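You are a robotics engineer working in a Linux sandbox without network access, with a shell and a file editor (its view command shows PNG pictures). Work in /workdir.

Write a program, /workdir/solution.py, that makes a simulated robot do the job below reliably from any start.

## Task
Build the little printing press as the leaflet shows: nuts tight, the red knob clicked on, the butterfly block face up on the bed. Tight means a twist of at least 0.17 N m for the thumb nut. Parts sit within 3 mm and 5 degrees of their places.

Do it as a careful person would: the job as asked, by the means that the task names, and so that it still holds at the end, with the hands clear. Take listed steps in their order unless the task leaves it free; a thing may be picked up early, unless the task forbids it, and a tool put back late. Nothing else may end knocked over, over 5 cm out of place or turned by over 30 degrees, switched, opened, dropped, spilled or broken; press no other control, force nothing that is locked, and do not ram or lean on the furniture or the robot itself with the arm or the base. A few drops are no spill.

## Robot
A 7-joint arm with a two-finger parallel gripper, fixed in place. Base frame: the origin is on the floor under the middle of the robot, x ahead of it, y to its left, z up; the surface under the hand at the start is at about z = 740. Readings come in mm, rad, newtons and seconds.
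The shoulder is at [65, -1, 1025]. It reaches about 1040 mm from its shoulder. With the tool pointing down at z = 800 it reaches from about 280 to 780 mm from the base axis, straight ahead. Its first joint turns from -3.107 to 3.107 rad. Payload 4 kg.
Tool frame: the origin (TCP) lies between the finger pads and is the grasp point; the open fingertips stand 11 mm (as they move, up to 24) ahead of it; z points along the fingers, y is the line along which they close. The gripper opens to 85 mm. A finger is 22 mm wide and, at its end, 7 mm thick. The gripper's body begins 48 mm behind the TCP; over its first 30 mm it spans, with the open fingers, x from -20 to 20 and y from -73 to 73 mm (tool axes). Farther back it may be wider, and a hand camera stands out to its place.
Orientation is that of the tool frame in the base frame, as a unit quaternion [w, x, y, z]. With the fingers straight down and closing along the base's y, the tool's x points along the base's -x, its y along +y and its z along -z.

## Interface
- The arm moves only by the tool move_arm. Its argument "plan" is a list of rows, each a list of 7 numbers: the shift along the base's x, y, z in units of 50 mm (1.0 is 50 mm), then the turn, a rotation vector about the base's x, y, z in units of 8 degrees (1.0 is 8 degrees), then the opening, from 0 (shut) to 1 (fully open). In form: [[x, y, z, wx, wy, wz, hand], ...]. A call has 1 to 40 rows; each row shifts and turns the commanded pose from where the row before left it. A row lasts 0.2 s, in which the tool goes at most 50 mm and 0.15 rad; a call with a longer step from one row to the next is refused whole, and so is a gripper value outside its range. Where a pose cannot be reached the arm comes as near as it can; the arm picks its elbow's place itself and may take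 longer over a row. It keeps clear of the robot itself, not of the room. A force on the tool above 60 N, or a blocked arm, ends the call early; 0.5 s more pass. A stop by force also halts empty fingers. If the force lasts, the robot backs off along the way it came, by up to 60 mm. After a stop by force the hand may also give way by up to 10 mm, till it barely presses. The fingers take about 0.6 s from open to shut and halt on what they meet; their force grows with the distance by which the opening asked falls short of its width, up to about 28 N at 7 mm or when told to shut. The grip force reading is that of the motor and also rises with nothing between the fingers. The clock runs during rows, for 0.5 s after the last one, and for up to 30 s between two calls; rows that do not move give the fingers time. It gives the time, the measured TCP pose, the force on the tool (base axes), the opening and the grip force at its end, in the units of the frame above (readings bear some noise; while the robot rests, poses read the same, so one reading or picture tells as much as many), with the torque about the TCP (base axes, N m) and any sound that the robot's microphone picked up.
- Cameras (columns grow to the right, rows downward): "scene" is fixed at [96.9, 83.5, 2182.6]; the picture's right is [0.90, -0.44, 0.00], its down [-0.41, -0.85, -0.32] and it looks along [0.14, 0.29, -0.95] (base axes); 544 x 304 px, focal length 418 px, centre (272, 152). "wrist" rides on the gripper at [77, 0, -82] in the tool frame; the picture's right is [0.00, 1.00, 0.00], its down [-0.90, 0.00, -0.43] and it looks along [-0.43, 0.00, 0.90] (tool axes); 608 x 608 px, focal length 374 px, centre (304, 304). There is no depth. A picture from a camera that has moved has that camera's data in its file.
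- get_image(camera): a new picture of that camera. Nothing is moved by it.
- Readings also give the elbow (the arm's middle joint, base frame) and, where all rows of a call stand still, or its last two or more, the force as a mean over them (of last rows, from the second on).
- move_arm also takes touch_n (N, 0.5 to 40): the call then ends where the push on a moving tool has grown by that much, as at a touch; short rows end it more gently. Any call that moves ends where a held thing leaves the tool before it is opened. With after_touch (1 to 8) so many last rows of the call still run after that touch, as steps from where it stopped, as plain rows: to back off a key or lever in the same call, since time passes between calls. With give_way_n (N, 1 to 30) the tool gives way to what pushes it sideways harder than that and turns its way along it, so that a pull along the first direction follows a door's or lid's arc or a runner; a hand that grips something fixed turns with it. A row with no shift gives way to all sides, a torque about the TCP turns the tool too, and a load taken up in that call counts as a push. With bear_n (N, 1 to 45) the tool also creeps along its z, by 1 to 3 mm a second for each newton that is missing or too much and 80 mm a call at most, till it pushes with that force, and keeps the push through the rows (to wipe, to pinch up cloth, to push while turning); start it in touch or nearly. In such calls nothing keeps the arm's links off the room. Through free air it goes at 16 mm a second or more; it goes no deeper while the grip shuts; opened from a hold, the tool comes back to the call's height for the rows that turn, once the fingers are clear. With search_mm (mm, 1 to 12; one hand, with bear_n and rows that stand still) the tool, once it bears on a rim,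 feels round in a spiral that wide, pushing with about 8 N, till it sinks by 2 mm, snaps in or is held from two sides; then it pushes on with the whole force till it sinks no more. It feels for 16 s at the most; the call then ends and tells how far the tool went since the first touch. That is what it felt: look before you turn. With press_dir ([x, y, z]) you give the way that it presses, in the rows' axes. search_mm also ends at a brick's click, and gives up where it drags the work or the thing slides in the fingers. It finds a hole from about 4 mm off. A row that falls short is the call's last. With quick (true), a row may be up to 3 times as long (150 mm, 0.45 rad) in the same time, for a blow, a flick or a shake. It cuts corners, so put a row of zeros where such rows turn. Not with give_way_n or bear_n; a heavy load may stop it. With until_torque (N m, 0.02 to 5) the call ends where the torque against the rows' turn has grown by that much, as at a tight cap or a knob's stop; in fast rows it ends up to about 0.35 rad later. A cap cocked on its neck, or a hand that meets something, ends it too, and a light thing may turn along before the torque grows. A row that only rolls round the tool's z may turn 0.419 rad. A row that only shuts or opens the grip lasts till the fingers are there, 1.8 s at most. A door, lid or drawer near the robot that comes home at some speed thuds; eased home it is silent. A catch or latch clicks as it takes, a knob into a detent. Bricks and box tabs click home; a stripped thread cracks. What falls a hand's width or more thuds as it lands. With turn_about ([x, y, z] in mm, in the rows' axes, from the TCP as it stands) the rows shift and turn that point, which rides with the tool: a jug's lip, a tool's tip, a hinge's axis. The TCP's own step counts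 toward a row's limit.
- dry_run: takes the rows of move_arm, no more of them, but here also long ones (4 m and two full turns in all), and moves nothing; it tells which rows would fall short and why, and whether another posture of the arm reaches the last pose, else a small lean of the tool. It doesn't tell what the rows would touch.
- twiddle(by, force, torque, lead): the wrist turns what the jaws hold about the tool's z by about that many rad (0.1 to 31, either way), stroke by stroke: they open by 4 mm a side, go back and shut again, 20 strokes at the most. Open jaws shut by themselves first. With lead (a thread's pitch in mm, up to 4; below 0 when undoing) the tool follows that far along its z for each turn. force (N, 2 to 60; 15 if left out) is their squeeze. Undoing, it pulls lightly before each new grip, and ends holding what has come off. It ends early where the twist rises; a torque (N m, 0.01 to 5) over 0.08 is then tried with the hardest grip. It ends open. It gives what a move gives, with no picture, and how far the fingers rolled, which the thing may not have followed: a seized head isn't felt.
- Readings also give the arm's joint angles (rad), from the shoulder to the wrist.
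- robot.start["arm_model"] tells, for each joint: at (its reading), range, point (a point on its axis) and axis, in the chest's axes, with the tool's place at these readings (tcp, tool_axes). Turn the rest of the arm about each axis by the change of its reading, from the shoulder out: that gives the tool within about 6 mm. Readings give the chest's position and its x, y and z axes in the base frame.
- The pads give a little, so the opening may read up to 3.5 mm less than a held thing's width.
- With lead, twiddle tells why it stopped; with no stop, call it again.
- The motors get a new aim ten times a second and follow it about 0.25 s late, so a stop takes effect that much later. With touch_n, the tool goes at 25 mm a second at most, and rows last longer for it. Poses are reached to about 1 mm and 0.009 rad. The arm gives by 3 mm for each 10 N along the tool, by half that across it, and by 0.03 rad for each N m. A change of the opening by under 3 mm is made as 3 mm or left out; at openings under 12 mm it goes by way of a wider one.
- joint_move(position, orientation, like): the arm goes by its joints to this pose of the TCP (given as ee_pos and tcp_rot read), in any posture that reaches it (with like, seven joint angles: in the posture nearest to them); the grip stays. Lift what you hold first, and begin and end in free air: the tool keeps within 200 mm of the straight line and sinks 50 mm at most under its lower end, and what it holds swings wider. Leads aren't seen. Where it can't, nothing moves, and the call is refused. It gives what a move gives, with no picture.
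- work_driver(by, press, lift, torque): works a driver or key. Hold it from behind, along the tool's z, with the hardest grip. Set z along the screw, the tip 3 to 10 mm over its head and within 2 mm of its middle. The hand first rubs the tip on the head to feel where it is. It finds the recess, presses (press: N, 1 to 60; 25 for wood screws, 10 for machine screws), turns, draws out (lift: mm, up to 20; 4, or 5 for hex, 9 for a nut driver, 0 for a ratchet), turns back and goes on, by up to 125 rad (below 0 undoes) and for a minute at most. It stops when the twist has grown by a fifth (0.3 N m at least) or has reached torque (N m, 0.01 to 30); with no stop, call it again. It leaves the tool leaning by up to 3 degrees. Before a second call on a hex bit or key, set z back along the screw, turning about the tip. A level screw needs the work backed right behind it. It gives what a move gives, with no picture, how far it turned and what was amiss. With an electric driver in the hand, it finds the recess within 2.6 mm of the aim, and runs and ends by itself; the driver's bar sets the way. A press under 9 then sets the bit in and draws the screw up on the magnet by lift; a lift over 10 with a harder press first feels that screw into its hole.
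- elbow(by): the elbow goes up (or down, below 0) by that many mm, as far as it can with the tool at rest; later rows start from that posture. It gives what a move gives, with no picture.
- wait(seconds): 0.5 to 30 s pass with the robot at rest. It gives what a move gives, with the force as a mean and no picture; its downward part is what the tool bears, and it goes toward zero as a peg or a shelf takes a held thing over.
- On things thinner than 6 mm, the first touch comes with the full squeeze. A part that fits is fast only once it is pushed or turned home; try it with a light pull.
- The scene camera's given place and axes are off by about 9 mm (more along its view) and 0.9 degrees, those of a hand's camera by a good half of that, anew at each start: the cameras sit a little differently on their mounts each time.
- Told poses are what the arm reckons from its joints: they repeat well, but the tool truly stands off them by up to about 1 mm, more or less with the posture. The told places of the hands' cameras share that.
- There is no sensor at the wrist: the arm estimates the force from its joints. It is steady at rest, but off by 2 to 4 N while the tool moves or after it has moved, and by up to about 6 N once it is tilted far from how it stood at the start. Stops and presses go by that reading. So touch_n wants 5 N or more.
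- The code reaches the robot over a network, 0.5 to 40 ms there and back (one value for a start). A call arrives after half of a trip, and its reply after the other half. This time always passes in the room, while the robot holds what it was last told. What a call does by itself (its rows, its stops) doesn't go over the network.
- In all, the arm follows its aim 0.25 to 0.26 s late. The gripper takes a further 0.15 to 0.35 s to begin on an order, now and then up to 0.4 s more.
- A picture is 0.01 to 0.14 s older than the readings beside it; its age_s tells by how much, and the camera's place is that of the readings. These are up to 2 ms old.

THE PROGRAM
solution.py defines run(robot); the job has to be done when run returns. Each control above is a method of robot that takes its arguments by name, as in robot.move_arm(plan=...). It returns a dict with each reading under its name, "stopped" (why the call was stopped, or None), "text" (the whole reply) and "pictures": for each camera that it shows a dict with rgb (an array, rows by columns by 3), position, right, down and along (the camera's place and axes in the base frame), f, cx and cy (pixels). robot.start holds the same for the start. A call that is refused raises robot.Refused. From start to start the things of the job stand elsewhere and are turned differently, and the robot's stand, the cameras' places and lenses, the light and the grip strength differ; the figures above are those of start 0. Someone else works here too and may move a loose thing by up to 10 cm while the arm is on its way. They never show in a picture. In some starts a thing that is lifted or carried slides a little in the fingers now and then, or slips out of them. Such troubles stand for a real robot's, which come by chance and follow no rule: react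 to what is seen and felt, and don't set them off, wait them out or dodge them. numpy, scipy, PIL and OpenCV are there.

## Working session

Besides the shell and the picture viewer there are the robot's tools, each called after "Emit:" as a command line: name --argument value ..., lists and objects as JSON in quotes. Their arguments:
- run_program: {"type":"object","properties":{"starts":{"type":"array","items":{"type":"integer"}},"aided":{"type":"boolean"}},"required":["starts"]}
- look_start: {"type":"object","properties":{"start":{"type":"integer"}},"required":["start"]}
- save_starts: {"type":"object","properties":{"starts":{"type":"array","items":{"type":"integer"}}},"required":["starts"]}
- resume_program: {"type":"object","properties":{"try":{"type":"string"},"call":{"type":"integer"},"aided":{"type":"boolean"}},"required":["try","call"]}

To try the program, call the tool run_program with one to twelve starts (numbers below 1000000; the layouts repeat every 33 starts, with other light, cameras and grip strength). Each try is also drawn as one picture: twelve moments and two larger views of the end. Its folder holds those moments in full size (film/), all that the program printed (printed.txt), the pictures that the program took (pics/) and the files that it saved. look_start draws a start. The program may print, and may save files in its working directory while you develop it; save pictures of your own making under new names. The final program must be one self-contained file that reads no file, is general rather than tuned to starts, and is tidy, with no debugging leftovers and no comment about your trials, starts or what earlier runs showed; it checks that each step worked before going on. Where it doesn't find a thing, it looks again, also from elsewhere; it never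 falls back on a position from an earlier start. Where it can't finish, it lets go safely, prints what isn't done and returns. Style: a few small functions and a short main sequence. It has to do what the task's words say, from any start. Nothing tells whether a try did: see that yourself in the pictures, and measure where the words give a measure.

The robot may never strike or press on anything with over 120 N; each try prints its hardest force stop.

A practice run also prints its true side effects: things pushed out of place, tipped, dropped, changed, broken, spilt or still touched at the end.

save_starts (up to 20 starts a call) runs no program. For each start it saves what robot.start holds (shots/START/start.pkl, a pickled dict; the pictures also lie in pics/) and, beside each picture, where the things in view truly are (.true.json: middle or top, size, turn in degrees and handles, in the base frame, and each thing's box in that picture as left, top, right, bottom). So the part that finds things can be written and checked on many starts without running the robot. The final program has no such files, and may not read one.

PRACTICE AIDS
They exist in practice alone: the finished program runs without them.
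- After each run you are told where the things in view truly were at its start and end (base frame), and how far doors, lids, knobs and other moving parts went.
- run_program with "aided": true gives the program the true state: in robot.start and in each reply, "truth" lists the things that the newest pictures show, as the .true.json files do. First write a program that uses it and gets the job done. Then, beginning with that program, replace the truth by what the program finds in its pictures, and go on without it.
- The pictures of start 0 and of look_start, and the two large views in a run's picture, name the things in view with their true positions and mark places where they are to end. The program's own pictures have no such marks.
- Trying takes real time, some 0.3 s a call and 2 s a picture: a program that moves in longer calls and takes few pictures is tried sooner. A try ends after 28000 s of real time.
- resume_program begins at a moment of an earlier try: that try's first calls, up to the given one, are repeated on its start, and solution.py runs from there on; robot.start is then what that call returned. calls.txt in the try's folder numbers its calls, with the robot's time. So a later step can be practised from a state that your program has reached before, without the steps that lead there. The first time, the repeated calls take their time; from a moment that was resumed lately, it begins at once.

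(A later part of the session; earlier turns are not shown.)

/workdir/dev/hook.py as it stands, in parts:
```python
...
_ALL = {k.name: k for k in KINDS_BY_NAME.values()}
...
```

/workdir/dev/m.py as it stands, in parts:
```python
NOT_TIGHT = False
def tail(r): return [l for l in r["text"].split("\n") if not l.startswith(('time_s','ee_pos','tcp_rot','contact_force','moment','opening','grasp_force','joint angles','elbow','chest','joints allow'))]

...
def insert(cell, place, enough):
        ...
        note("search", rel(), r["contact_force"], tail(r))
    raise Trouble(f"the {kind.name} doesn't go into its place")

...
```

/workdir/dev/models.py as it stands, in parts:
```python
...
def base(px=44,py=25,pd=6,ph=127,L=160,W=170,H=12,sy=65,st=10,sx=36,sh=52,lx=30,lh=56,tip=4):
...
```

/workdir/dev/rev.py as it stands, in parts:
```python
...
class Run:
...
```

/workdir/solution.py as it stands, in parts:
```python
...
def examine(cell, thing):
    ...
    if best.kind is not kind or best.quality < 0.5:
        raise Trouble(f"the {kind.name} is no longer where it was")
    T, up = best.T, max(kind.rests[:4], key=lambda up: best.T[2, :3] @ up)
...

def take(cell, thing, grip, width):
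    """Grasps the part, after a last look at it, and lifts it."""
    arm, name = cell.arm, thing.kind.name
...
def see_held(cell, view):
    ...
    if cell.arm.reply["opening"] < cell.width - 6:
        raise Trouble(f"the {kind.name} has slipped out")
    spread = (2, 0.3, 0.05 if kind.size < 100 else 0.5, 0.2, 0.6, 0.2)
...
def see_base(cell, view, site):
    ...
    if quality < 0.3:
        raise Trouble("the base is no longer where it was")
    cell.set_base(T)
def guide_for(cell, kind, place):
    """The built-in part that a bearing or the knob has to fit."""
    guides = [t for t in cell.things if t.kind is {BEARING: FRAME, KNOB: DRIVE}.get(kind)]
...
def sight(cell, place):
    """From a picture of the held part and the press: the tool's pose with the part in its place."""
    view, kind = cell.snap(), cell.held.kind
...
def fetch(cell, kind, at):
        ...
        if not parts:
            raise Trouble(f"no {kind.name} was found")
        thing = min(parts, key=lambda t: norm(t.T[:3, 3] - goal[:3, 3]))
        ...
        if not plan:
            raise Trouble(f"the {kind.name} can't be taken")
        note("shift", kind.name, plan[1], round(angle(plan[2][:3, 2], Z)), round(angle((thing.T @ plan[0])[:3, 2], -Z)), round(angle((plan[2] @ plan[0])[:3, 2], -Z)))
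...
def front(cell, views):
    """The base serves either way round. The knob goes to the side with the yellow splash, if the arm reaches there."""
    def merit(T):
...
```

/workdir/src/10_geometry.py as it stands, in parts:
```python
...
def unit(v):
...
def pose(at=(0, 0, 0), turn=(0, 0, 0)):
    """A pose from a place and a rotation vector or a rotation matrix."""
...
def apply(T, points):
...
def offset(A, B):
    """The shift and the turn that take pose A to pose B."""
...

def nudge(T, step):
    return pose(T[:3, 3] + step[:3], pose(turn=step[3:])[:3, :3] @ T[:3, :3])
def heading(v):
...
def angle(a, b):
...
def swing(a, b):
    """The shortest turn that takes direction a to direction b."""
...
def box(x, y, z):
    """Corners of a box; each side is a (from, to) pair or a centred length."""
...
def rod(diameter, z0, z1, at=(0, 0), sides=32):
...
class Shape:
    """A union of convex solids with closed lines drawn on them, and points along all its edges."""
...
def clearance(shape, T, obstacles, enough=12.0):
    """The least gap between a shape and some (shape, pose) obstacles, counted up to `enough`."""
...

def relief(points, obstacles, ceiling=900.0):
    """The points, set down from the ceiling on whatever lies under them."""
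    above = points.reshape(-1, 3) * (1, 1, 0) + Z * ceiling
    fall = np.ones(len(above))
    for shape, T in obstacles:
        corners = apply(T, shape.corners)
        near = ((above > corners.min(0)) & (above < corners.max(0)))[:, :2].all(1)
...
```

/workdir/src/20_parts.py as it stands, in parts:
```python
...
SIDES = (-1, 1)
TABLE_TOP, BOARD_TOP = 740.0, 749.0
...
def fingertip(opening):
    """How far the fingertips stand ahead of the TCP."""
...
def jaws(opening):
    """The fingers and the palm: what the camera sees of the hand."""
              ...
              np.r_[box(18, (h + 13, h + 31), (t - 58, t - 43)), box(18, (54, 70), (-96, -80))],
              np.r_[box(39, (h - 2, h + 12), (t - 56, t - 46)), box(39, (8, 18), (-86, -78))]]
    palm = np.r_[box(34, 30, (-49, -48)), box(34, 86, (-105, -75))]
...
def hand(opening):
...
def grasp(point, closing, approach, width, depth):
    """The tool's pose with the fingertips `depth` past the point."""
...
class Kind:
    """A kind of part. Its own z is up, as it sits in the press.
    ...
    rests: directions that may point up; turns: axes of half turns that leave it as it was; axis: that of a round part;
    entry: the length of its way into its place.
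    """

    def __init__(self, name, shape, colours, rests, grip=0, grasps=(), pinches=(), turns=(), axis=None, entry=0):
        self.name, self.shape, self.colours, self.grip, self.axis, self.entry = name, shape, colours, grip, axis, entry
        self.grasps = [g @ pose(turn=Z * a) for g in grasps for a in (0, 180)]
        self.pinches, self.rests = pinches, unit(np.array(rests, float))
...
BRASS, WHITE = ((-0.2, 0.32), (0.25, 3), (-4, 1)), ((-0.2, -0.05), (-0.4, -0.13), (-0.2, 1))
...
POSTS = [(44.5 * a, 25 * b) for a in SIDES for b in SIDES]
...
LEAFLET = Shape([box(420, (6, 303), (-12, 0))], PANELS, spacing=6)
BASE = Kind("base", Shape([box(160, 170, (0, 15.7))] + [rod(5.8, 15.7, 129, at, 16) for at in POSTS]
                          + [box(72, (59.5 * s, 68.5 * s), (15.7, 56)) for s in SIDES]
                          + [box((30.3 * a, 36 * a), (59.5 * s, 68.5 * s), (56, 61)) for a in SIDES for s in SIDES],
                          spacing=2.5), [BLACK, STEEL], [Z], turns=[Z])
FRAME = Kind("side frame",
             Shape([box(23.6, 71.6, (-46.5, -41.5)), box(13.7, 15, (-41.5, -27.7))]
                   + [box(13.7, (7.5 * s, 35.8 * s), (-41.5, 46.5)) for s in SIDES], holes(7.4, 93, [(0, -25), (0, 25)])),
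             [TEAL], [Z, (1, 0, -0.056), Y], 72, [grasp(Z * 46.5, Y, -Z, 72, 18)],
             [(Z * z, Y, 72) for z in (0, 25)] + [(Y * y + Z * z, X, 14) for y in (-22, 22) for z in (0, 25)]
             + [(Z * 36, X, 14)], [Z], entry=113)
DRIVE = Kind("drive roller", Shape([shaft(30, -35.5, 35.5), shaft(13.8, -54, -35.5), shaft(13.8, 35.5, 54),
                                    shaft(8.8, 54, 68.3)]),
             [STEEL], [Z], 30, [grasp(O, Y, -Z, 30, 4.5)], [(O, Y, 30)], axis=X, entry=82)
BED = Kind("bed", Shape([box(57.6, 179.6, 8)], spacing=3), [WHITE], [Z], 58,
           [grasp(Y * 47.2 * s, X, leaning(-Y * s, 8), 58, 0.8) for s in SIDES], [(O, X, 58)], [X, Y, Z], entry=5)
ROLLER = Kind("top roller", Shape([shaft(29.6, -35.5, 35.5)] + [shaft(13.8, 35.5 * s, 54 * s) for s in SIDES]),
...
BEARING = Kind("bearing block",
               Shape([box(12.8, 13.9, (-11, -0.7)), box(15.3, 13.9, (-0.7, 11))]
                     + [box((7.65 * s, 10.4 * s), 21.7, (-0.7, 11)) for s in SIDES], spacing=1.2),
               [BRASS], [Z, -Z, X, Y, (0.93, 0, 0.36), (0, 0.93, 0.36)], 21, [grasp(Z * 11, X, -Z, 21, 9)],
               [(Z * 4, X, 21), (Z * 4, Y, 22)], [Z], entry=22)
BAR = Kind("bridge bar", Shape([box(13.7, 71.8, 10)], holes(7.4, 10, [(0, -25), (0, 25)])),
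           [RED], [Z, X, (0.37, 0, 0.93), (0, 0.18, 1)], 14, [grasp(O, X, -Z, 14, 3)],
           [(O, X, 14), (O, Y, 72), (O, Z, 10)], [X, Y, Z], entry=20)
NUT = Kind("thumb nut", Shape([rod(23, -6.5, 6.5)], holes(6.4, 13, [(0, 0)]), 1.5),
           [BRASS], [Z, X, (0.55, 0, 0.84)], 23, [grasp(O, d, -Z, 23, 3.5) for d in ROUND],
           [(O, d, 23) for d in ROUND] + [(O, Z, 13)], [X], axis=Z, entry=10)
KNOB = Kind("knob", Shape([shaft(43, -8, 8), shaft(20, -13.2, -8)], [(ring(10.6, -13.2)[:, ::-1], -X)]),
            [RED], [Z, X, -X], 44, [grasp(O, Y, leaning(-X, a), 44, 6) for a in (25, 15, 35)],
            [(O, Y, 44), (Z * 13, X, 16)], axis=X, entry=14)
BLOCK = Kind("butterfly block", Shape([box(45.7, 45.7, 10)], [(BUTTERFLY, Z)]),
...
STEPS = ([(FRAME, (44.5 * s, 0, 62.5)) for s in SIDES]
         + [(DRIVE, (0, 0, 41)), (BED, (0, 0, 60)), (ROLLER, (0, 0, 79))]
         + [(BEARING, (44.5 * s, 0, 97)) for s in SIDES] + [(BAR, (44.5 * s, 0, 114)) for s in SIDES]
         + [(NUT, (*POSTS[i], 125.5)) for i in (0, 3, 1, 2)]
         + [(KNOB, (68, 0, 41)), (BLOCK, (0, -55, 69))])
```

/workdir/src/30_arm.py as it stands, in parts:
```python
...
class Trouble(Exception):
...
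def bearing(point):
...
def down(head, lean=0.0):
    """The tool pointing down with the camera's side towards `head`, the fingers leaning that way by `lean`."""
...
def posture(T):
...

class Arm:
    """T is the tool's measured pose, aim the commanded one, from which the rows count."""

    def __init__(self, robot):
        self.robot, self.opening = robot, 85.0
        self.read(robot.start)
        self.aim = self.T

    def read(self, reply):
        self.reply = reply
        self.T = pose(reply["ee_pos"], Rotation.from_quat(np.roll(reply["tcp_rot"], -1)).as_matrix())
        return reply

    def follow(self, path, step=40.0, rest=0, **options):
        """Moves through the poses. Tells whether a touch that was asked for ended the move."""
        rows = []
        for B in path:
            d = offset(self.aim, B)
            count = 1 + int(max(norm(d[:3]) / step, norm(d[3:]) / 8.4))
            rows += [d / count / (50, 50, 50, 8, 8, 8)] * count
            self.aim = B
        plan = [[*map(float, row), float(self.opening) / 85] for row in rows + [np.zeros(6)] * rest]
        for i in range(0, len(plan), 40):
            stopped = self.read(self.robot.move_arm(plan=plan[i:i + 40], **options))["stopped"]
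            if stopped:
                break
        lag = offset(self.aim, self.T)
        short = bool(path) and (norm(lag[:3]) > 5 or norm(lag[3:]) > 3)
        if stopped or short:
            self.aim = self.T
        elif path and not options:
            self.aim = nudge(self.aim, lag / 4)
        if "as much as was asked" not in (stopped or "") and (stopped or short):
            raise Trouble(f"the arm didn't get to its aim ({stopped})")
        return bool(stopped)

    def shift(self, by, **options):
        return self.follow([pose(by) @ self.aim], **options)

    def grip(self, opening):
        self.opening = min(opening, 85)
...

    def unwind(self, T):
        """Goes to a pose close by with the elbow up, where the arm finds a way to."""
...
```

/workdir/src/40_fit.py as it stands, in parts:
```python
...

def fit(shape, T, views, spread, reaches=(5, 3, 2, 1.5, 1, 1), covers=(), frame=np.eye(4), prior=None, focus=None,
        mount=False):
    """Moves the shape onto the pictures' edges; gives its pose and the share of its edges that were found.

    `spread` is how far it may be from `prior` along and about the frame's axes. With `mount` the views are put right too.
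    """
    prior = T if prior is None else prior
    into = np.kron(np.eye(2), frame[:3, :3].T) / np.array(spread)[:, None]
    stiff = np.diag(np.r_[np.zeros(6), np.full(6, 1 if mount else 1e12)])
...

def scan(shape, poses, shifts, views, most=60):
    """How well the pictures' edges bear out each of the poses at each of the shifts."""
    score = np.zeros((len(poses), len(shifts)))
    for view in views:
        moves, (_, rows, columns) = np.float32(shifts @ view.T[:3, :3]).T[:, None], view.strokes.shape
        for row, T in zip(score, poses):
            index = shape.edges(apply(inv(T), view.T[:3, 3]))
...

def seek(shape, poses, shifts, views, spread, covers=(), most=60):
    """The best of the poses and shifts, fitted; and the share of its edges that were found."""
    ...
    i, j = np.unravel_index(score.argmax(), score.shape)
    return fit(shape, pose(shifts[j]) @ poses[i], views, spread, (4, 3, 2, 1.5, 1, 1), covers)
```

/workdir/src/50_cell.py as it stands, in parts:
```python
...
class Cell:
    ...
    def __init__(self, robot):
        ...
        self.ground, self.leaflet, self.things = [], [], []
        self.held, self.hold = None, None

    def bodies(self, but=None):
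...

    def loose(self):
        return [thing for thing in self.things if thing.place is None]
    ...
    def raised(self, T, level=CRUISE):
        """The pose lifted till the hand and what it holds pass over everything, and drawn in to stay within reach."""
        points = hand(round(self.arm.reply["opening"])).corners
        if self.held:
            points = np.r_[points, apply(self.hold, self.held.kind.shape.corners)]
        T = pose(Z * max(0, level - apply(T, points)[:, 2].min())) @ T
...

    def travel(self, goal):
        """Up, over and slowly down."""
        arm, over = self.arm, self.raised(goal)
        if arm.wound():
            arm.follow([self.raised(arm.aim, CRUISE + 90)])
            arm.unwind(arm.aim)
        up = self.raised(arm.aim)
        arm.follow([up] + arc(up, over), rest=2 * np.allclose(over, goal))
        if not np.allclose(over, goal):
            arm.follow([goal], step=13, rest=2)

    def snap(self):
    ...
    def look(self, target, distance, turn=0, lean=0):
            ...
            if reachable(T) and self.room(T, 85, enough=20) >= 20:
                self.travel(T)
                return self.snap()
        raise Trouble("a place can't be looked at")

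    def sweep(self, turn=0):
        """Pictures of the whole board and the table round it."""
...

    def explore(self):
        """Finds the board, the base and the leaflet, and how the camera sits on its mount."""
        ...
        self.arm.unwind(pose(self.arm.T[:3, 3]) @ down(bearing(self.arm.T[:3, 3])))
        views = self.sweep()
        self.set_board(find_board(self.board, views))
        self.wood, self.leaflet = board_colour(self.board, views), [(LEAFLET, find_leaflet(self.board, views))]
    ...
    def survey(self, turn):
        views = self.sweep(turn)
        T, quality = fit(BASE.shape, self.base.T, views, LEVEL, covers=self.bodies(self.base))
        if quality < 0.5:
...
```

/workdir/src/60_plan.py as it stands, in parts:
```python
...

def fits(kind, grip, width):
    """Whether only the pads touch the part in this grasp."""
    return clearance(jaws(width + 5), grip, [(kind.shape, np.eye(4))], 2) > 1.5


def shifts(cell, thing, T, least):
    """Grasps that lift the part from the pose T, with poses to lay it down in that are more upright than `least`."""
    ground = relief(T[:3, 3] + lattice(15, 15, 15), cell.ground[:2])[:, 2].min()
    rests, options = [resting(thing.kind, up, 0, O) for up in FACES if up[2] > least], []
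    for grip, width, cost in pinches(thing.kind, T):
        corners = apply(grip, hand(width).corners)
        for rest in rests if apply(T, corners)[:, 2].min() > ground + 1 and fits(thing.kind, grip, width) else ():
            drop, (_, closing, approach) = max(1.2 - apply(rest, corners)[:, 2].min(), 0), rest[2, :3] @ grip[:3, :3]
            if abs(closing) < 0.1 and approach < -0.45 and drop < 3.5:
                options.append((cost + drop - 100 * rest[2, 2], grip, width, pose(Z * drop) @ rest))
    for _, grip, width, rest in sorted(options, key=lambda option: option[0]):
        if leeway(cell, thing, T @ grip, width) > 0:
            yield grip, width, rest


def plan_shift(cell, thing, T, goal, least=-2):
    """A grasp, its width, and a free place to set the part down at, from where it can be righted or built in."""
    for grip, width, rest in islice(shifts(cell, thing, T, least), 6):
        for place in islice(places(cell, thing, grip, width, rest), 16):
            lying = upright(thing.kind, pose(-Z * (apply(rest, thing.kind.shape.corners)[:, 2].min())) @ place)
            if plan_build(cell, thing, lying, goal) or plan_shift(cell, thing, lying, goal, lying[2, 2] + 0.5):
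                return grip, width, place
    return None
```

```bash
cd /workdir && cp -r src dev/src_v1 && python - <<'E'
def sub(f,a,b):
    s=open(f).read(); assert s.count(a)==1,(f,a,s.count(a)); open(f,'w').write(s.replace(a,b))
sub('src/20_parts.py','box(39, (h - 2, h + 12), (t - 56, t - 46))','box(39, (h - 2, h + 12), (t - 56, t - 50))')
sub('src/20_parts.py','''BASE = Kind("base", Shape([box(160, 170, (0, 15.7))] + [rod(5.8, 15.7, 129, at, 16) for at in POSTS]
                          + [box(72, (59.5 * s, 68.5 * s), (15.7, 56)) for s in SIDES]
                          + [box((30.3 * a, 36 * a), (59.5 * s, 68.5 * s), (56, 61)) for a in SIDES for s in SIDES],
''','''BASE = Kind("base", Shape([box(159.5, 169.5, (0, 15.2))] + [rod(5.8, 15.2, 128, at, 16) for at in POSTS]
                          + [box(71.5, (59.8 * s, 68.2 * s), (15.2, 55.5)) for s in SIDES]
                          + [box((30.3 * a, 35.8 * a), (59.8 * s, 68.2 * s), (55.5, 60.5)) for a in SIDES for s in SIDES],
''')
sub('src/20_parts.py','''    entry: the length of its way into its place.
    """

    def __init__(self, name, shape, colours, rests, grip=0, grasps=(), pinches=(), turns=(), axis=None, entry=0):
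        self.name, self.shape, self.colours, self.grip, self.axis, self.entry = name, shape, colours, grip, axis, entry
''','''    entry: the length of its way into its place; seat: how much of that may be left where it counts as in;
    tips: a lean from which it settles upright by itself.
    """

    def __init__(self, name, shape, colours, rests, grip=0, grasps=(), pinches=(), turns=(), axis=None,
                 entry=0, seat=4, tips=0):
        self.name, self.shape, self.colours, self.grip, self.axis = name, shape, colours, grip, axis
        self.entry, self.seat, self.tips = entry, seat, tips
''')
sub('src/20_parts.py','[X, Y, Z], entry=5)','[X, Y, Z], entry=5, seat=2)')
sub('src/20_parts.py','[Z], entry=22)','[Z], entry=22, tips=12)')
sub('src/20_parts.py','[X, Y, Z], entry=20)','[X, Y, Z], entry=20, tips=30)')
sub('src/20_parts.py','axis=Z, entry=10)','axis=Z, entry=10, seat=7.3, tips=30)')
sub('src/20_parts.py','axis=X, entry=14)','axis=X, entry=14, seat=7)')
sub('src/40_fit.py','''def seek(shape, poses, shifts, views, spread, covers=(), most=60):''','''def seek(shape, poses, shifts, views, spread, covers=(), most=60, frame=np.eye(4)):''')
sub('src/40_fit.py','''views, spread, (4, 3, 2, 1.5, 1, 1), covers)''','''views, spread, (4, 3, 2, 1.5, 1, 1), covers, frame)''')
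sub('src/40_fit.py',''' frame=np.eye(4), prior=None, focus=None,
        mount=False):''',''' frame=np.eye(4), focus=None, mount=False):''')
sub('src/40_fit.py','''`spread` is how far it may be from `prior` along''','''`spread` is how far it may be from T along''')
sub('src/40_fit.py','''    prior = T if prior is None else prior
    into = np''','''    prior, into = T, np''')
sub('src/40_fit.py','\n\n\n\n\ndef scan','\n\n\ndef scan')
sub('src/10_geometry.py','\n\n\n\n\ndef relief','\n\n\ndef relief')
sub('src/10_geometry.py','''def nudge(''','''def apart(A, B):
    return norm(A[:3, 3] - B[:3, 3])


def nudge(''')
s=open('src/30_arm.py').read()
s=s[:s.index('class Arm:')]+'''class Arm:
    """T is the tool's measured pose, aim the commanded one, from which the rows count."""

    def __init__(self, robot):
        self.robot, self.opening, self.heard = robot, 85.0, ""
        self.read(robot.start)
        self.aim = self.T

    def read(self, reply):
        self.reply, self.heard = reply, self.heard + str(reply.get("heard") or "")
        self.T = pose(reply["ee_pos"], Rotation.from_quat(np.roll(reply["tcp_rot"], -1)).as_matrix())
        return reply

    def fail(self, why):
        self.aim = self.T
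        raise Trouble(why)

    def send(self, steps, expected="as much as was asked", **options):
        """Runs the rows; tells whether the expected kind of stop ended them."""
        plan = [[*map(float, step / (50, 50, 50, 8, 8, 8)), float(self.opening) / 85] for step in steps]
        for i in range(0, len(plan), 40):
            reply = self.read(self.robot.move_arm(plan=plan[i:i + 40], **options))
            if "out of reach" in reply["text"] or reply["stopped"] and expected not in reply["stopped"]:
                self.fail(reply["stopped"] or "a pose is out of reach")
            if reply["stopped"]:
                return True
        return False

    def follow(self, path, step=40.0, rest=0):
        """Moves through the poses in free air."""
        steps = []
        for B in path:
            d = offset(self.aim, B)
            count = 1 + int(max(norm(d[:3]) / step, norm(d[3:]) / 8.4))
            steps, self.aim = steps + [d / count] * count, B
        self.send(steps + [np.zeros(6)] * rest)
        lag = offset(self.aim, self.T)
        if norm(lag[:3]) > 6 or norm(lag[3:]) > 4:
            self.fail("the arm didn't get to its aim")
        self.aim = nudge(self.aim, lag / 4)

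    def shift(self, by, step=10):
        self.follow([pose(by) @ self.aim], step)

    def push(self, by, force):
        """Moves straight on till the tool meets the force; tells whether it did."""
        count = 1 + int(norm(by) / 40)
        touched = self.send([np.r_[by / count, O]] * count, touch_n=force)
        self.aim = pose(unit(by) * (unit(by) @ offset(self.aim, self.T)[:3]) if touched else by) @ self.aim
        return touched

    def feel(self, way):
        """Bears that way on a rim and feels round for the hole."""
        self.send([np.zeros(6)] * 3, expected="", bear_n=9, search_mm=3, press_dir=way.tolist())
        self.aim = self.T

    def grip(self, opening):
        self.opening = min(opening, 85)
        self.send([np.zeros(6)] * 3)
        return self.reply["opening"]

    def screw(self, torque):
        """Turns a nut on for a while and rolls the wrist back; gives the turn and whether the torque was reached."""
        reply = self.read(self.robot.twiddle(by=31, lead=1, torque=torque))
        self.aim, self.opening = self.T, reply["opening"]
        rolls = np.linspace(0, np.degrees(0.8 - reply["joint angles"][6]), 4)[1:]
        self.follow([self.aim @ pose(turn=-Z * roll) for roll in rolls], rest=1)
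        return reply["fingers rolled"], "torque" in (reply["stopped"] or "")

    def wound(self):
        """Whether the arm has got into a posture in which a joint may run into its stop."""
        return abs(self.reply["joint angles"][2]) > 1.2 or abs(self.reply["joint angles"][4]) > 2.2

'''+s[s.index('    def unwind'):]
open('src/30_arm.py','w').write(s)

sub('src/50_cell.py','''        self.held, self.hold = None, None
''','''        self.hold = None
''')
sub('src/50_cell.py','''        if self.held:
            points = np.r_[points, apply(self.hold, self.held.kind.shape.corners)]''','''        if self.hold:
            points = np.r_[points, apply(self.hold.T, self.hold.kind.shape.corners)]''')
sub('src/50_cell.py','''    def travel(self, goal):
        """Up, over and slowly down."""
        arm, over = self.arm, self.raised(goal)
        if arm.wound():
            arm.follow([self.raised(arm.aim, CRUISE + 90)])
            arm.unwind(arm.aim)
        up = self.raised(arm.aim)
        arm.follow([up] + arc(up, over), rest=2 * np.allclose(over, goal))
        if not np.allclose(over, goal):
            arm.follow([goal], step=13, rest=2)
''','''    def travel(self, goal, opening=0):
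        """Up, over and slowly down; the fingers go to their opening on the way over."""
        arm = self.arm
        if arm.wound():
            with suppress(Trouble):
                arm.follow([self.raised(arm.aim, CRUISE + 90)])
            arm.unwind(arm.aim)
        if apart(self.raised(arm.aim), arm.aim) > 3:
            arm.follow([self.raised(arm.aim)])
        arm.opening = opening
        over = self.raised(goal)
        arm.follow(arc(arm.aim, over), rest=2 * np.allclose(over, goal))
        if not np.allclose(over, goal):
            arm.follow([goal], step=13, rest=2)
''')
sub('src/50_cell.py','''        points = hand(round(self.arm.reply["opening"])).corners
''','''        points = np.r_[hand(0).corners, hand(85).corners]
''')
sub('src/50_cell.py','''                self.travel(T)
''','''                self.travel(T, 85)
''')
sub('src/50_cell.py','''    def explore(self):''','''    def explore(self, turn):''')
sub('src/50_cell.py','''        views = self.sweep()
''','''        views = self.sweep(turn)
''')
sub('src/50_cell.py','''    def sweep(self, turn=0):''','''    def sweep(self, turn):''')

s=open('src/60_plan.py').read()
a=s.index('def fits(');
s=s[:a]+'''def fits(kind, grip, width):
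    """Whether only the pads touch the part in this grasp."""
    return clearance(jaws(width + 5), back(grip, -5), [(kind.shape, np.eye(4))], 2) > 1.5


def grounded(kind, T, level):
    return pose(Z * (level - apply(T, kind.shape.corners)[:, 2].min())) @ T


def settled(kind, T):
    """The pose in which a part comes to lie that is let go on the board in the pose T."""
    up = max(FACES, key=lambda up: T[2, :3] @ up)
    return upright(kind, grounded(kind, nudge(T, np.r_[O, swing(T[:3, :3] @ up, Z)]), BOARD_TOP))


def ways_to_lay(kind, grip, width, least):
    """Poses more upright than `least` in which this grasp can leave the part on level ground, with their drawbacks."""
    for flat in (resting(kind, up, 0, O) for up in FACES if up[2] > least):
        closing, approach = (flat @ grip)[:3, 1:3].T
        tilt = np.clip(angle(approach, -Z) - 25, 0, kind.tips * (flat[2, 2] > 0.9))
        if abs(closing[2]) < 0.1 and angle(approach, -Z) - tilt < 63:
            rest = grounded(kind, pose(turn=unit(swing(approach, -Z)) * tilt) @ flat, 0)
            drop = max(1.2 - apply(rest @ grip, jaws(width).corners)[:, 2].min(), 0)
            if drop < 3.5:
                yield pose(Z * drop) @ rest, drop + angle(approach, -Z) / 20 - 100 * flat[2, 2]


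def shifts(cell, thing, T, least):
    """Grasps that lift the part from the pose T, with poses to lay it down in that are more upright than `least`."""
    kind, ground = thing.kind, relief(T[:3, 3] + lattice(15, 15, 15), cell.ground[:2])[:, 2].min()
    options = [(cost + more, grip, width, rest) for grip, width, cost in pinches(kind, T)
               if apply(T @ grip, jaws(width).corners)[:, 2].min() > ground + 1
               for rest, more in ways_to_lay(kind, grip, width, least)]
    for _, grip, width, rest in sorted(options, key=lambda option: option[0]):
        if fits(kind, grip, width) and leeway(cell, thing, T @ grip, width) > 0:
            yield grip, width, rest


def plan_shift(cell, thing, T, goal, least=-2):
    """A grasp, its width, and a free place to set the part down at, from where it can be righted or built in."""
    for grip, width, rest in islice(shifts(cell, thing, T, least), 6):
        for place in islice(places(cell, thing, grip, width, rest), 16):
            lying = settled(thing.kind, place)
            if plan_build(cell, thing, lying, goal) or plan_shift(cell, thing, lying, goal, lying[2, 2] + 0.5):
                return grip, width, place
    return None
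'''
open('src/60_plan.py','w').write(s)
E
cat > src/70_skills.py <<'E'
# ---------------------------------------------------------------- taking and placing


class Hold:
    """A part in the fingers: its width there, its pose T in the tool's frame, and the pose it was taken from."""

    def __init__(self, thing, width, T):
        self.thing, self.kind, self.width, self.T, self.source = thing, thing.kind, width, T, thing.T


def levelled(cell, thing, T, views):
    """The pose set exactly level and on the ground, where the part lies so."""
    kind, up = thing.kind, max(FACES, key=lambda up: T[2, :3] @ up)
    if angle(T[:3, :3] @ up, Z) > 5:
        return T
    T = nudge(T, np.r_[O, swing(T[:3, :3] @ up, Z)])
    for U in (grounded(kind, T, level) for level in (TABLE_TOP, BOARD_TOP)):
        if apart(T, U) < 3.5:
            T = fit(kind.shape, U, views, LEVEL, (2, 1.5, 1, 1), cell.bodies(thing))[0]
    return pose(T[:3, 3], cell.board[:3, :3]) if kind is NUT and up[2] > 0 else T


def examine(cell, thing):
    """Looks at a part from close by, from two sides."""
    kind, spot, others = thing.kind, thing.T[:3, 3], cell.bodies(thing)
    views = [cell.look(spot, 160 + kind.size, turn) for turn in (-50, 50)]
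    rivals = {t.kind for t in cell.loose() if t.kind.colours[0] == kind.colours[0]}
    seen = [t for rival in rivals for t in locate(rival, spot, views, cell.ground, others)]
    seen.append(sighting(kind, *fit(kind.shape, thing.T, views, LOOSE, covers=others), views))
    best = max(seen, key=lambda t: t.merit)
    note("examine", kind.name, best.kind.name, round(best.quality, 2), round(best.merit), np.round(offset(thing.T, best.T)[:3], 1), round(angle(best.T[:3, 2], Z)))
    if best.kind is not kind or best.quality < 0.5 or best.merit < 30:
        raise Trouble(f"the {kind.name} is no longer where it was")
    thing.T = levelled(cell, thing, best.T, views)


def take(cell, thing, grip, width):
    """Grasps the part, after a last look at it, and lifts it."""
    arm, kind = cell.arm, thing.kind
    cell.travel(back(thing.T @ grip, 45), opening_for(width))
    spread = (3, 3, 0.02, 0.02, 0.02, 0.02 if kind is NUT else 3)
    T, quality = fit(kind.shape, thing.T, [cell.snap()], spread, covers=cell.bodies(thing))
    note("last look", round(quality, 2), np.round(offset(thing.T, T), 1))
    if quality < 0.4:
        raise Trouble(f"the {kind.name} is no longer where it was")
    thing.T, tool = T, T @ grip
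    arm.follow([back(tool, 42)], step=13)
    blocked = arm.push(42 * tool[:3, 2], 8) and apart(arm.T, tool) > 2
    if blocked or not -4.5 < arm.grip(0) - width < 2.5:
        note("opening", arm.reply["opening"], blocked, np.round(offset(tool, arm.T), 1))
        arm.grip(opening_for(width))
        arm.follow([back(tool, 45)], step=13)
        raise Trouble(f"the fingers missed the {kind.name}")
    cell.hold = Hold(thing, width, nudge(inv(grip), offset(inv(grip), inv(arm.T) @ T) * (1, 0, 1, 0, 1, 0)))
    arm.shift(Z * 25)


def see_held(hold, view):
    """Finds how the part sits in the fingers: as it was grasped, unless a slide explains the picture clearly better."""
    shape, T = hold.kind.shape, view.tool @ hold.T
    kept = fit(shape, T, [view], (2, 0.3, 0.02, 0.2, 0.02, 0.2), (4, 3, 2, 1.5, 1, 1), frame=view.tool)
    pivot = view.tool @ pose(Z * (fingertip(hold.width) - 6))
    poses = [pivot @ pose(turn=Y * a) @ inv(pivot) @ T for a in range(-24, 25, 2)]
    moves = lattice(9, 0, 1, np.arange(-3, 15)) @ view.tool[:3, :3].T
    slid = seek(shape, poses, moves, [view], (3, 0.3, 3, 0.2, 3, 0.2), frame=view.tool)
    U, quality = slid if slid[1] > kept[1] + 0.1 else kept
    note("held", "SLID" * (U is slid[0]), *[f"{q:.2f} {np.round(offset(hold.T, inv(view.tool) @ V)[[0, 2, 4]], 1)}" for V, q in (kept, slid)])
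    hold.thing.T, hold.T = U, inv(view.tool) @ U
    return quality


def see_base(cell, view, site):
    """Fits the base anew, best near the site."""
    T, quality = fit(BASE.shape, cell.base.T, [view], (4, 4, 0.02, 0.01, 0.01, 0.5), covers=cell.bodies(cell.base), focus=site)
    note("base", round(quality, 2), np.round(offset(cell.base.T, T)[[0, 1, 5]], 1))
    if quality < 0.4:
        raise Trouble("the base is no longer where it was")
    cell.set_base(T)


def guide_for(cell, kind, place):
    """The built-in part that a bearing or the knob has to fit."""
    guides = [t for t in cell.things if t.kind is {BEARING: FRAME, KNOB: DRIVE}.get(kind)]
    return min(guides, key=lambda t: apart(t.place, place), default=None)


def see_stub(cell, place):
    """Finds the end of the drive roller, which the knob will hide."""
    roller, site = guide_for(cell, KNOB, place), (cell.base.T @ place)[:3, 3]
    side = heading(cell.base.T[:3, 0]) - bearing(site)
    views = [cell.look(site, 190, (side + turn + 180) % 360 - 180) for turn in (-35, 35)]
    cell.set_base(fit(BASE.shape, cell.base.T, views, LEVEL, covers=cell.bodies(cell.base))[0])
    roller.T, quality = fit(DRIVE.shape, cell.base.T @ roller.place, views, (1, 1, 1, 0.01, 0.01, 0.01), covers=cell.bodies(roller), focus=site)
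    note("stub", round(quality, 2), np.round(offset(roller.place, inv(cell.base.T) @ roller.T), 1))


def sight(cell, place):
    """From a picture of the held part and the press: the tool's pose with the part in its place."""
    view, hold, kind = cell.snap(), cell.hold, cell.hold.kind
    if not cell.holds() or see_held(hold, view) < 0.4:
        raise Trouble(f"the {kind.name} has slipped")
    see_base(cell, view, (cell.base.T @ place)[:3, 3] + Z * (kind.entry + kind.shape.low[2]) * (kind is not KNOB))
    goal, guide = cell.base.T @ place, guide_for(cell, kind, place)
    if guide:
        nominal = cell.base.T @ guide.place
        if kind is BEARING:
            guide.T, _ = fit(FRAME.shape, nominal, [view], (1, 1, 0.02, 0.02, 0.02, 1), covers=cell.bodies(guide), focus=goal[:3, 3])
        goal = guide.T @ inv(nominal) @ goal
    tool = goal @ inv(hold.T)
    if cell.room(tool, hold.width, hold.thing, 1) < -1 or not reachable(tool) and posture(tool)[0] > 728:
        raise Trouble(f"the {kind.name} sits badly in the fingers")
    return tool


def release(cell):
    arm, hold = cell.arm, cell.hold
    hold.thing.T, cell.hold = arm.T @ hold.T, None
    arm.grip(hold.width + 6)
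    arm.follow([back(arm.aim, 45)], step=13, rest=1)


def set_down(cell, T):
    arm, hold = cell.arm, cell.hold
    cell.travel(pose(Z * 40) @ T @ inv(hold.T))
    see_held(hold, cell.snap())
    arm.follow([pose(Z * 30) @ T @ inv(hold.T)], step=13)
    arm.push(Z * -30.5, 6)
    release(cell)


def insert(cell, place):
    """Brings the held part into its place; where it catches on the way, feels for the hole."""
    arm, kind = cell.arm, cell.hold.kind
    way = way_in(kind, cell.base.T)
    cell.travel(pose(way * (kind.entry + 20)) @ cell.base.T @ place @ inv(cell.hold.T))
    tool = sight(cell, place)
    arm.follow([pose(way * (kind.entry + 5)) @ tool], step=5, rest=1)
    arm.heard = ""
    for attempt in range(5):
        if attempt:
            arm.feel(-way)
        arm.push(way * (way @ offset(arm.T, tool)[:3] - 1), 7)
        note("insert", kind.name, attempt, np.round(np.kron(np.eye(2), cell.base.T[:3, :3].T) @ offset(tool, arm.T), 1), arm.reply["contact_force"], arm.heard)
        if way @ offset(tool, arm.T)[:3] < kind.seat and (kind is not KNOB or click_on(cell, tool)):
            return
    arm.follow([pose(way * (kind.entry + 10)) @ tool], step=8)
    raise Trouble(f"the {kind.name} doesn't go into its place")


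def click_on(cell, tool):
    """Pushes the knob home till it is heard to snap, and draws the roller back to its middle."""
    arm, way = cell.arm, cell.base.T[:3, 0]
    for force in (12, 18, 25):
        if not arm.heard:
            arm.push(way * -(2 + force / 3), force)
            note("push", force, round(way @ offset(tool, arm.T)[:3], 1), arm.reply["contact_force"], arm.heard)
    arm.follow([tool], step=2, rest=1)
    note("pull", round(way @ offset(tool, arm.T)[:3], 1), arm.reply["contact_force"], arm.heard)
    return "snap" in arm.heard and "pop" not in arm.heard


def tighten(arm):
    """Runs a nut down its thread; tells whether it came to a firm stop at the end of it."""
    turned = 0
    for _ in range(7):
        turn, firm = arm.screw(TORQUE)
        turned += turn
        note("twiddle", turn, firm, arm.reply["ee_pos"], arm.heard)
        if firm and turned > 30:
            return True
    return False


def misfit(kind, T, goal):
    """How far any corner of the part is from where it belongs."""
    corners = kind.shape.corners if kind.axis is None else np.outer(kind.shape.corners @ kind.axis, kind.axis)
    return min(norm(apply(T @ turn, corners) - apply(goal, corners), axis=1).max() for turn in kind.turns)


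def check(cell, thing, place):
    """Whether the part that was let go is seen to sit in its place."""
    view = cell.snap()
    see_base(cell, view, thing.T[:3, 3])
    goal = cell.base.T @ place
    thing.T, quality = fit(thing.kind.shape, goal, [view], (2, 2, 0.7, 1.5, 1.5, 2), covers=cell.bodies(thing))
    note("SEATED", thing.kind.name, np.round(offset(place, inv(cell.base.T) @ thing.T), 1), round(quality, 2), round(misfit(thing.kind, thing.T, goal), 1))
    return quality > 0.4 and misfit(thing.kind, thing.T, goal) < 3.5


def fetch(cell, kind, at):
    """Takes such a part by a grasp that will put it in its place, and gives that place.

    Where need be, the part is first turned or brought nearer, or a neighbour is moved out of the way.
    """
    for _ in range(6):
        goal = cell.base.T @ pose(at)
        parts = sorted((t for t in cell.loose() if t.kind is kind), key=lambda t: apart(t.T, goal))
        if not parts:
            raise Trouble(f"no {kind.name} was found")
        neighbours = [t for t in cell.loose() if t.kind is not kind and apart(t.T, parts[0].T) < (kind.size + t.kind.size) / 2 + 25]
        for thing in parts + sorted(neighbours, key=lambda t: apart(t.T, parts[0].T)):
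            examine(cell, thing)
            plan = thing.kind is kind and plan_build(cell, thing, thing.T, goal)
            if plan:
                take(cell, thing, plan[0], kind.grip)
                return inv(cell.base.T) @ plan[1]
            plan = plan_shift(cell, thing, thing.T, goal if thing.kind is kind else cell.base.T @ pose(dict(STEPS)[thing.kind]))
            if plan:
                note("shift", thing.kind.name, plan[1], round(angle(plan[2][:3, 2], Z)), round(angle((thing.T @ plan[0])[:3, 2], -Z)), round(angle((plan[2] @ plan[0])[:3, 2], -Z)))
                take(cell, thing, *plan[:2])
                set_down(cell, plan[2])
                thing.T = settled(thing.kind, thing.T)
                break
        else:
            break
    raise Trouble(f"the {kind.name} can't be taken")


def build(cell, kind, at):
    """One step of the leaflet."""
    if kind is KNOB:
        see_stub(cell, pose(at))
    place = fetch(cell, kind, at)
    thing = cell.hold.thing
    insert(cell, place)
    if kind in (NUT, KNOB):
        thing.place = place
    if kind is NUT and not tighten(cell.arm):
        print("Not done: a thumb nut didn't come tight.")
    release(cell)
    if not check(cell, thing, place) and thing.place is None:
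        raise Trouble(f"the {kind.name} doesn't sit in its place")
    thing.place = place


def put_back(cell):
    """Takes what is still in the fingers back to where it came from."""
    if cell.hold and cell.hold.thing.place is not None:
        release(cell)
    if cell.hold and cell.holds():
        set_down(cell, cell.hold.source)
    cell.hold = None


def front(cell, views):
    """The base serves either way round. The knob goes to the side with the yellow splash, if the arm reaches there."""
    def merit(T):
        splash = apply(T, grid(np.arange(45, 60), np.arange(-82, -70), 15.7))
        knob = T @ pose(dict(STEPS)[KNOB])
        return (any(ways_to_build(KNOB, grip, knob) for grip in KNOB.grasps)
                + mosaic(views, [painted(view, BRASS, cell.wood) for view in views], splash)[0].mean())
    return max((cell.base.T @ turn for turn in BASE.turns), key=merit)
E
python - <<'E'
def sub(f,a,b):
    s=open(f).read(); assert s.count(a)==1,(f,a,s.count(a)); open(f,'w').write(s.replace(a,b))
sub('/workdir/src/50_cell.py','''    def loose(self):''','''    def holds(self):
        return self.arm.reply["opening"] > self.hold.width - 6

    def loose(self):''')
sub('/workdir/src/70_skills.py','''

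class Hold:''','''
TORQUE = 0.3


class Hold:''')
E
cat > /tmp/v.py <<'E'
exec(open('/workdir/dev/rev.py').read())
import collections
out=[]
def note(*a): out.append(' '.join(map(str,a[1:])))
for name in sys.argv[1:]:
    r=Run(name); st=r.log['states'][0]
    V=[r.view(n,skew=st['skew']) for n in r.ns[:17]]
    B,q=fit(BASE.shape,st['base'],V,(20,20,.01,.01,.01,10),(3,2,1.5,1,1,1),mount=True); E=inv(V[0].told)@V[0].T
    last=None
    for f in r.fits:
        if f[0]=='take': last=f
        if f[0]=='see_held' and last is not None:
            last=None; n,Tc=f[5][0]; v=r.view(n,skew=E); k=_ALL[f[1]]
            w=round([c[3]['opening'] for c in r.log['calls'] if c[0]<=n and 'opening' in c[3]][-1]); H=inv(v.tool)@f[2]
            piv=pose(Z*(fingertip(w)-6))
            for P in (np.eye(4),pose(-Z*2.5),pose(-Z*6),piv@pose(turn=Y*5)@inv(piv)):
                h=Hold(Thing(k,np.eye(4)),w,P@H); see_held(h,v)
                d=offset(H,h.T)[[0,2,4]]
                out[-1]=(out[-1] if P[2,3]==0 else out[-1][:4].strip()[:1]+str(d.round(1)))
            print(name[-3:],f[1][:7],' | '.join(out)); out.clear()
E
(OMP_NUM_THREADS=1 python /tmp/v.py 021_start103 021_start118 > /tmp/p0 2>&1 & OMP_NUM_THREADS=1 python /tmp/v.py 022_start119 022_start101 >/tmp/p1 2>&1; wait; cat /tmp/p0 /tmp/p1 | sort -k2,2 -s)
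```

```text
103 bearing  0.69 [0.5 0.  0. ] 0.69 [0.  0.5 0.2] | S[0.2 0.4 0.3] | S[0.  0.5 0.1] | S[-0.1  0.6  0.1]
103 bearing  0.67 [0.3 0.  0. ] 0.67 [-0.1  0.6  0.5] | S[-0.4  0.8  0.3] | S[-0.1  0.6  0.5] | S[-1.   1.4 -0.2]
118 bearing  0.73 [0.4 0.  0. ] 0.76 [-1.6  2.3 -1. ] | S[-1.6  2.3 -1. ] | S[-1.6  2.3 -1. ] | S[-1.6  2.2 -1.1]
118 bearing  0.74 [-0.3 -0.  -0. ] 0.73 [-1.1  0.9 -0.8] | 0[ 1.6 -2.5  0. ] | S[-0.9  0.6 -0.6] | S[-0.9  0.7 -0.6]
118 bearing  0.76 [ 0.9  0.  -0. ] 0.80 [-0.6  1.9 -0.8] | S[-0.5  1.7 -0.9] | S[-0.5  1.7 -0.9] | S[-0.5  1.7 -0.8]
119 bearing  0.75 [0.2 0.  0. ] 0.79 [-1.4  2.  -0.9] | S[-1.3  2.  -0.9] | S[-1.4  2.  -0.9] | S[-1.4  2.  -0.9]
119 bearing  0.69 [0.3 0.  0. ] 0.76 [-1.3  2.2  0.2] | S[-1.3  2.1  0.2] | S[-1.4  2.2  0.3] | S[-1.3  2.1  0.2]
119 bearing  0.83 [ 0.4  0.  -0. ] 0.84 [ 0.1  0.3 -0.7] | S[ 0.1  0.3 -0.8] | S[ 0.2  0.2 -0.8] | S[ 0.1  0.4 -0.8]
119 bearing  0.75 [ 0.6  0.  -0. ] 0.78 [-0.7  1.5 -1. ] | S[-0.6  1.4 -1. ] | S[-0.7  1.5 -1. ] | S[-0.7  1.5 -0.9]
101 bearing SLID 0.73 [0.8 0.  0. ] 0.84 [-1.4  2.7 -0.9] | S[-1.3  2.7 -0.9] | S[-1.3  2.6 -1. ] | S[-1.3  2.7 -1. ]
101 bearing SLID 0.46 [ 2.  0. -0.] 0.80 [-0.8  3.3  5.6] | S[-0.8  3.3  5.6] | S[-0.8  3.3  5.6] | S[-0.8  3.3  5.6]
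101 bearing SLID 0.56 [ 0.5  0.  -0. ] 0.71 [-3.1  4.8 -1.2] | S[-3.1  4.7 -1.3] | S[-3.   4.6 -1.4] | S[-3.3  5.  -1.1]
103 bed SLID 0.57 [ 0.1 -0.   0. ] 0.78 [ 0.4 -0.9 -0.1] | S[ 0.4 -0.9 -0.1] | S[ 0.4 -0.9 -0.1] | S[ 0.4 -0.9 -0.1]
118 bed  0.85 [ 1.4 -0.   0. ] 0.86 [ 0.9 -0.1  0.3] | S[ 0.9 -0.1  0.4] | S[ 0.9 -0.1  0.3] | S[ 0.9 -0.1  0.3]
103 bridge   0.68 [ 0.5 -0.  -0. ] 0.70 [ 0.6 -0.3 -0.3] | S[ 0.6 -0.3 -0.3] | S[ 0.6 -0.3 -0.2] | S[ 0.6 -0.3 -0.3]
103 bridge   0.69 [ 0.6 -0.  -0. ] 0.70 [ 0.7 -0.2 -0.1] | S[ 0.7 -0.2 -0.1] | S[ 0.7 -0.2 -0.1] | S[ 0.6 -0.2 -0.1]
118 bridge   0.80 [0.5 0.  0. ] 0.81 [ 0.7 -0.3  0.4] | S[ 0.8 -0.3  0.5] | S[ 0.7 -0.3  0.4] | S[ 0.8 -0.4  0.5]
118 bridge   0.80 [0.4 0.  0. ] 0.80 [ 0.5 -0.2  0.2] | S[ 0.5 -0.2  0.2] | S[ 0.5 -0.2  0.2] | S[ 0.5 -0.2  0.3]
118 bridge   0.81 [0.5 0.  0. ] 0.82 [-0.1  1.  -0.4] | S[-0.1  0.9 -0.3] | S[-0.1  1.  -0.4] | S[-0.2  1.1 -0.4]
118 bridge   0.79 [0.8 0.  0. ] 0.81 [ 0.9 -0.2  0.6] | S[ 1.1 -0.4  0.8] | S[ 0.9 -0.2  0.6] | S[ 1.  -0.3  0.7]
119 bridge  SLID 0.64 [1.1 0.  0. ] 0.76 [-0.6  2.7 -2.5] | S[-0.7  2.8 -2.6] | S[-0.7  2.8 -2.6] | S[-0.6  2.7 -2.5]
103 drive r  0.46 [-0.1 -0.  -0. ] 0.56 [ 0.9 -1.2  0.5] | S[ 0.9 -1.2  0.5] | S[ 0.8  0.1 -1.8] | S[ 0.9 -1.2  0.5]
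118 drive r  0.71 [0.4 0.  0. ] 0.66 [ 1.   0.5 -1. ] | S[ 1.   0.5 -1. ] | S[0.5 0.  0.5] | S[0.5 0.  0.5]
119 drive r  0.66 [ 1. -0.  0.] 0.71 [ 1.7 -0.8  0.7] | S[ 1.7 -0.8  0.7] | S[ 1.7 -0.8  0.7] | S[ 1.7 -0.8  0.7]
101 drive r  0.73 [0.3 0.  0. ] 0.79 [ 0.7 -0.4  0.6] | S[ 0.7 -0.4  0.6] | S[ 0.7 -0.4  0.6] | S[ 0.7 -0.4  0.6]
119 knob SLID 0.58 [ 0.1  0.  -0. ] 0.69 [ 0.3  0.4 -2.6] | S[ 0.3  0.3 -2.7] | S[ 0.2  0.4 -2.6] | S[ 0.3  0.3 -2.6]
103 side fr  0.64 [ 1.2  0.  -0. ] 0.69 [1.  0.4 0. ] | S[1.  0.4 0. ] | S[1.  0.4 0. ] | S[1.  0.4 0. ]
103 side fr  0.68 [ 0.9  0.  -0. ] 0.70 [ 0.7  0.3 -0.1] | S[ 0.7  0.3 -0.1] | S[ 0.7  0.3 -0.1] | S[ 0.7  0.3 -0.1]
118 side fr  0.70 [-0.  0. -0.] 0.73 [-0.3  0.5  0.1] | S[-0.3  0.5  0.1] | S[-0.3  0.5  0.1] | S[-0.3  0.5  0.1]
118 side fr SLID 0.68 [ 0.7  0.  -0. ] 0.79 [0.3 0.7 0.2] | S[0.3 0.7 0.2] | S[0.3 0.7 0.2] | S[0.3 0.7 0.2]
118 side fr  0.68 [ 1.  0. -0.] 0.74 [0.6 1.  0.6] | S[0.6 1.  0.6] | S[0.6 1.  0.6] | S[0.6 1.1 0.6]
119 side fr  0.70 [1.1 0.  0. ] 0.74 [0.9 0.6 0.3] | S[0.9 0.6 0.3] | S[0.9 0.6 0.3] | S[0.8 0.7 0.3]
119 side fr  0.72 [ 0.3  0.  -0. ] 0.77 [0.3 1.  0.7] | S[0.3 1.  0.7] | S[0.3 1.  0.7] | S[0.3 1.  0.7]
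101 side fr  0.78 [ 0.4  0.  -0. ] 0.82 [-0.   0.8  0.2] | S[-0.1  0.8  0.3] | S[-0.   0.8  0.2] | S[-0.1  0.8  0.3]
101 side fr  0.77 [ 1.  0. -0.] 0.85 [0.6 0.6 0.2] | S[0.6 0.6 0.2] | S[0.6 0.6 0.2] | S[0.6 0.6 0.2]
101 side fr  0.75 [ 0.4  0.  -0. ] 0.77 [0.1 0.5 0. ] | S[0.2 0.5 0. ] | S[0.1 0.5 0. ] | S[0.1 0.5 0. ]
103 thumb n  0.72 [-0.1  0.   0. ] 0.71 [-0.2  0.1  0.1] | S[-0.2  0.1  0. ] | S[-0.2  0.1  0.1] | S[-0.1  0.   0.1]
103 thumb n  0.72 [ 0.3 -0.   0. ] 0.72 [ 0.6 -0.3  0.5] | S[ 0.6 -0.3  0.4] | S[ 0.6 -0.3  0.4] | S[ 0.6 -0.3  0.4]
118 thumb n  0.78 [ 0.3 -0.   0. ] 0.78 [ 0.5 -0.2  0.2] | S[ 0.5 -0.2  0.2] | S[ 0.5 -0.2  0.2] | S[ 0.5 -0.3  0.2]
119 thumb n  0.75 [ 0.5 -0.  -0. ] 0.75 [ 0.4  0.1 -0.2] | S[ 0.3  0.2 -0.3] | S[ 0.3  0.2 -0.3] | S[ 0.4  0.1 -0.2]
101 thumb n  0.80 [ 0.3 -0.   0. ] 0.80 [ 0.6 -0.3  0.2] | S[ 0.5 -0.2  0.1] | S[ 0.6 -0.3  0.2] | S[ 0.5 -0.2  0.2]
103 top rol SLID 0.57 [0.7 0.  0. ] 0.71 [ 1.2 -0.3  0.9] | S[ 1.2 -0.3  0.9] | S[ 1.2 -0.3  0.9] | S[ 1.2 -0.3  0.9]
118 top rol  0.70 [0.8 0.  0. ] 0.75 [ 1.1 -0.4  0.7] | S[ 1.1 -0.5  0.7] | S[ 1.1 -0.4  0.7] | S[ 1.1 -0.4  0.7]
119 top rol  0.66 [1.6 0.  0. ] 0.74 [ 1.7 -0.3  1.1] | S[ 1.7 -0.3  1.1] | S[ 1.7 -0.3  1.1] | S[ 1.7 -0.3  1.1]
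101 top rol  0.70 [ 0.7 -0.  -0. ] 0.80 [ 1.9 -1.6  1. ] | S[ 1.9 -1.6  1. ] | S[ 1.9 -1.6  1. ] | S[ 1.9 -1.6  1. ]
```

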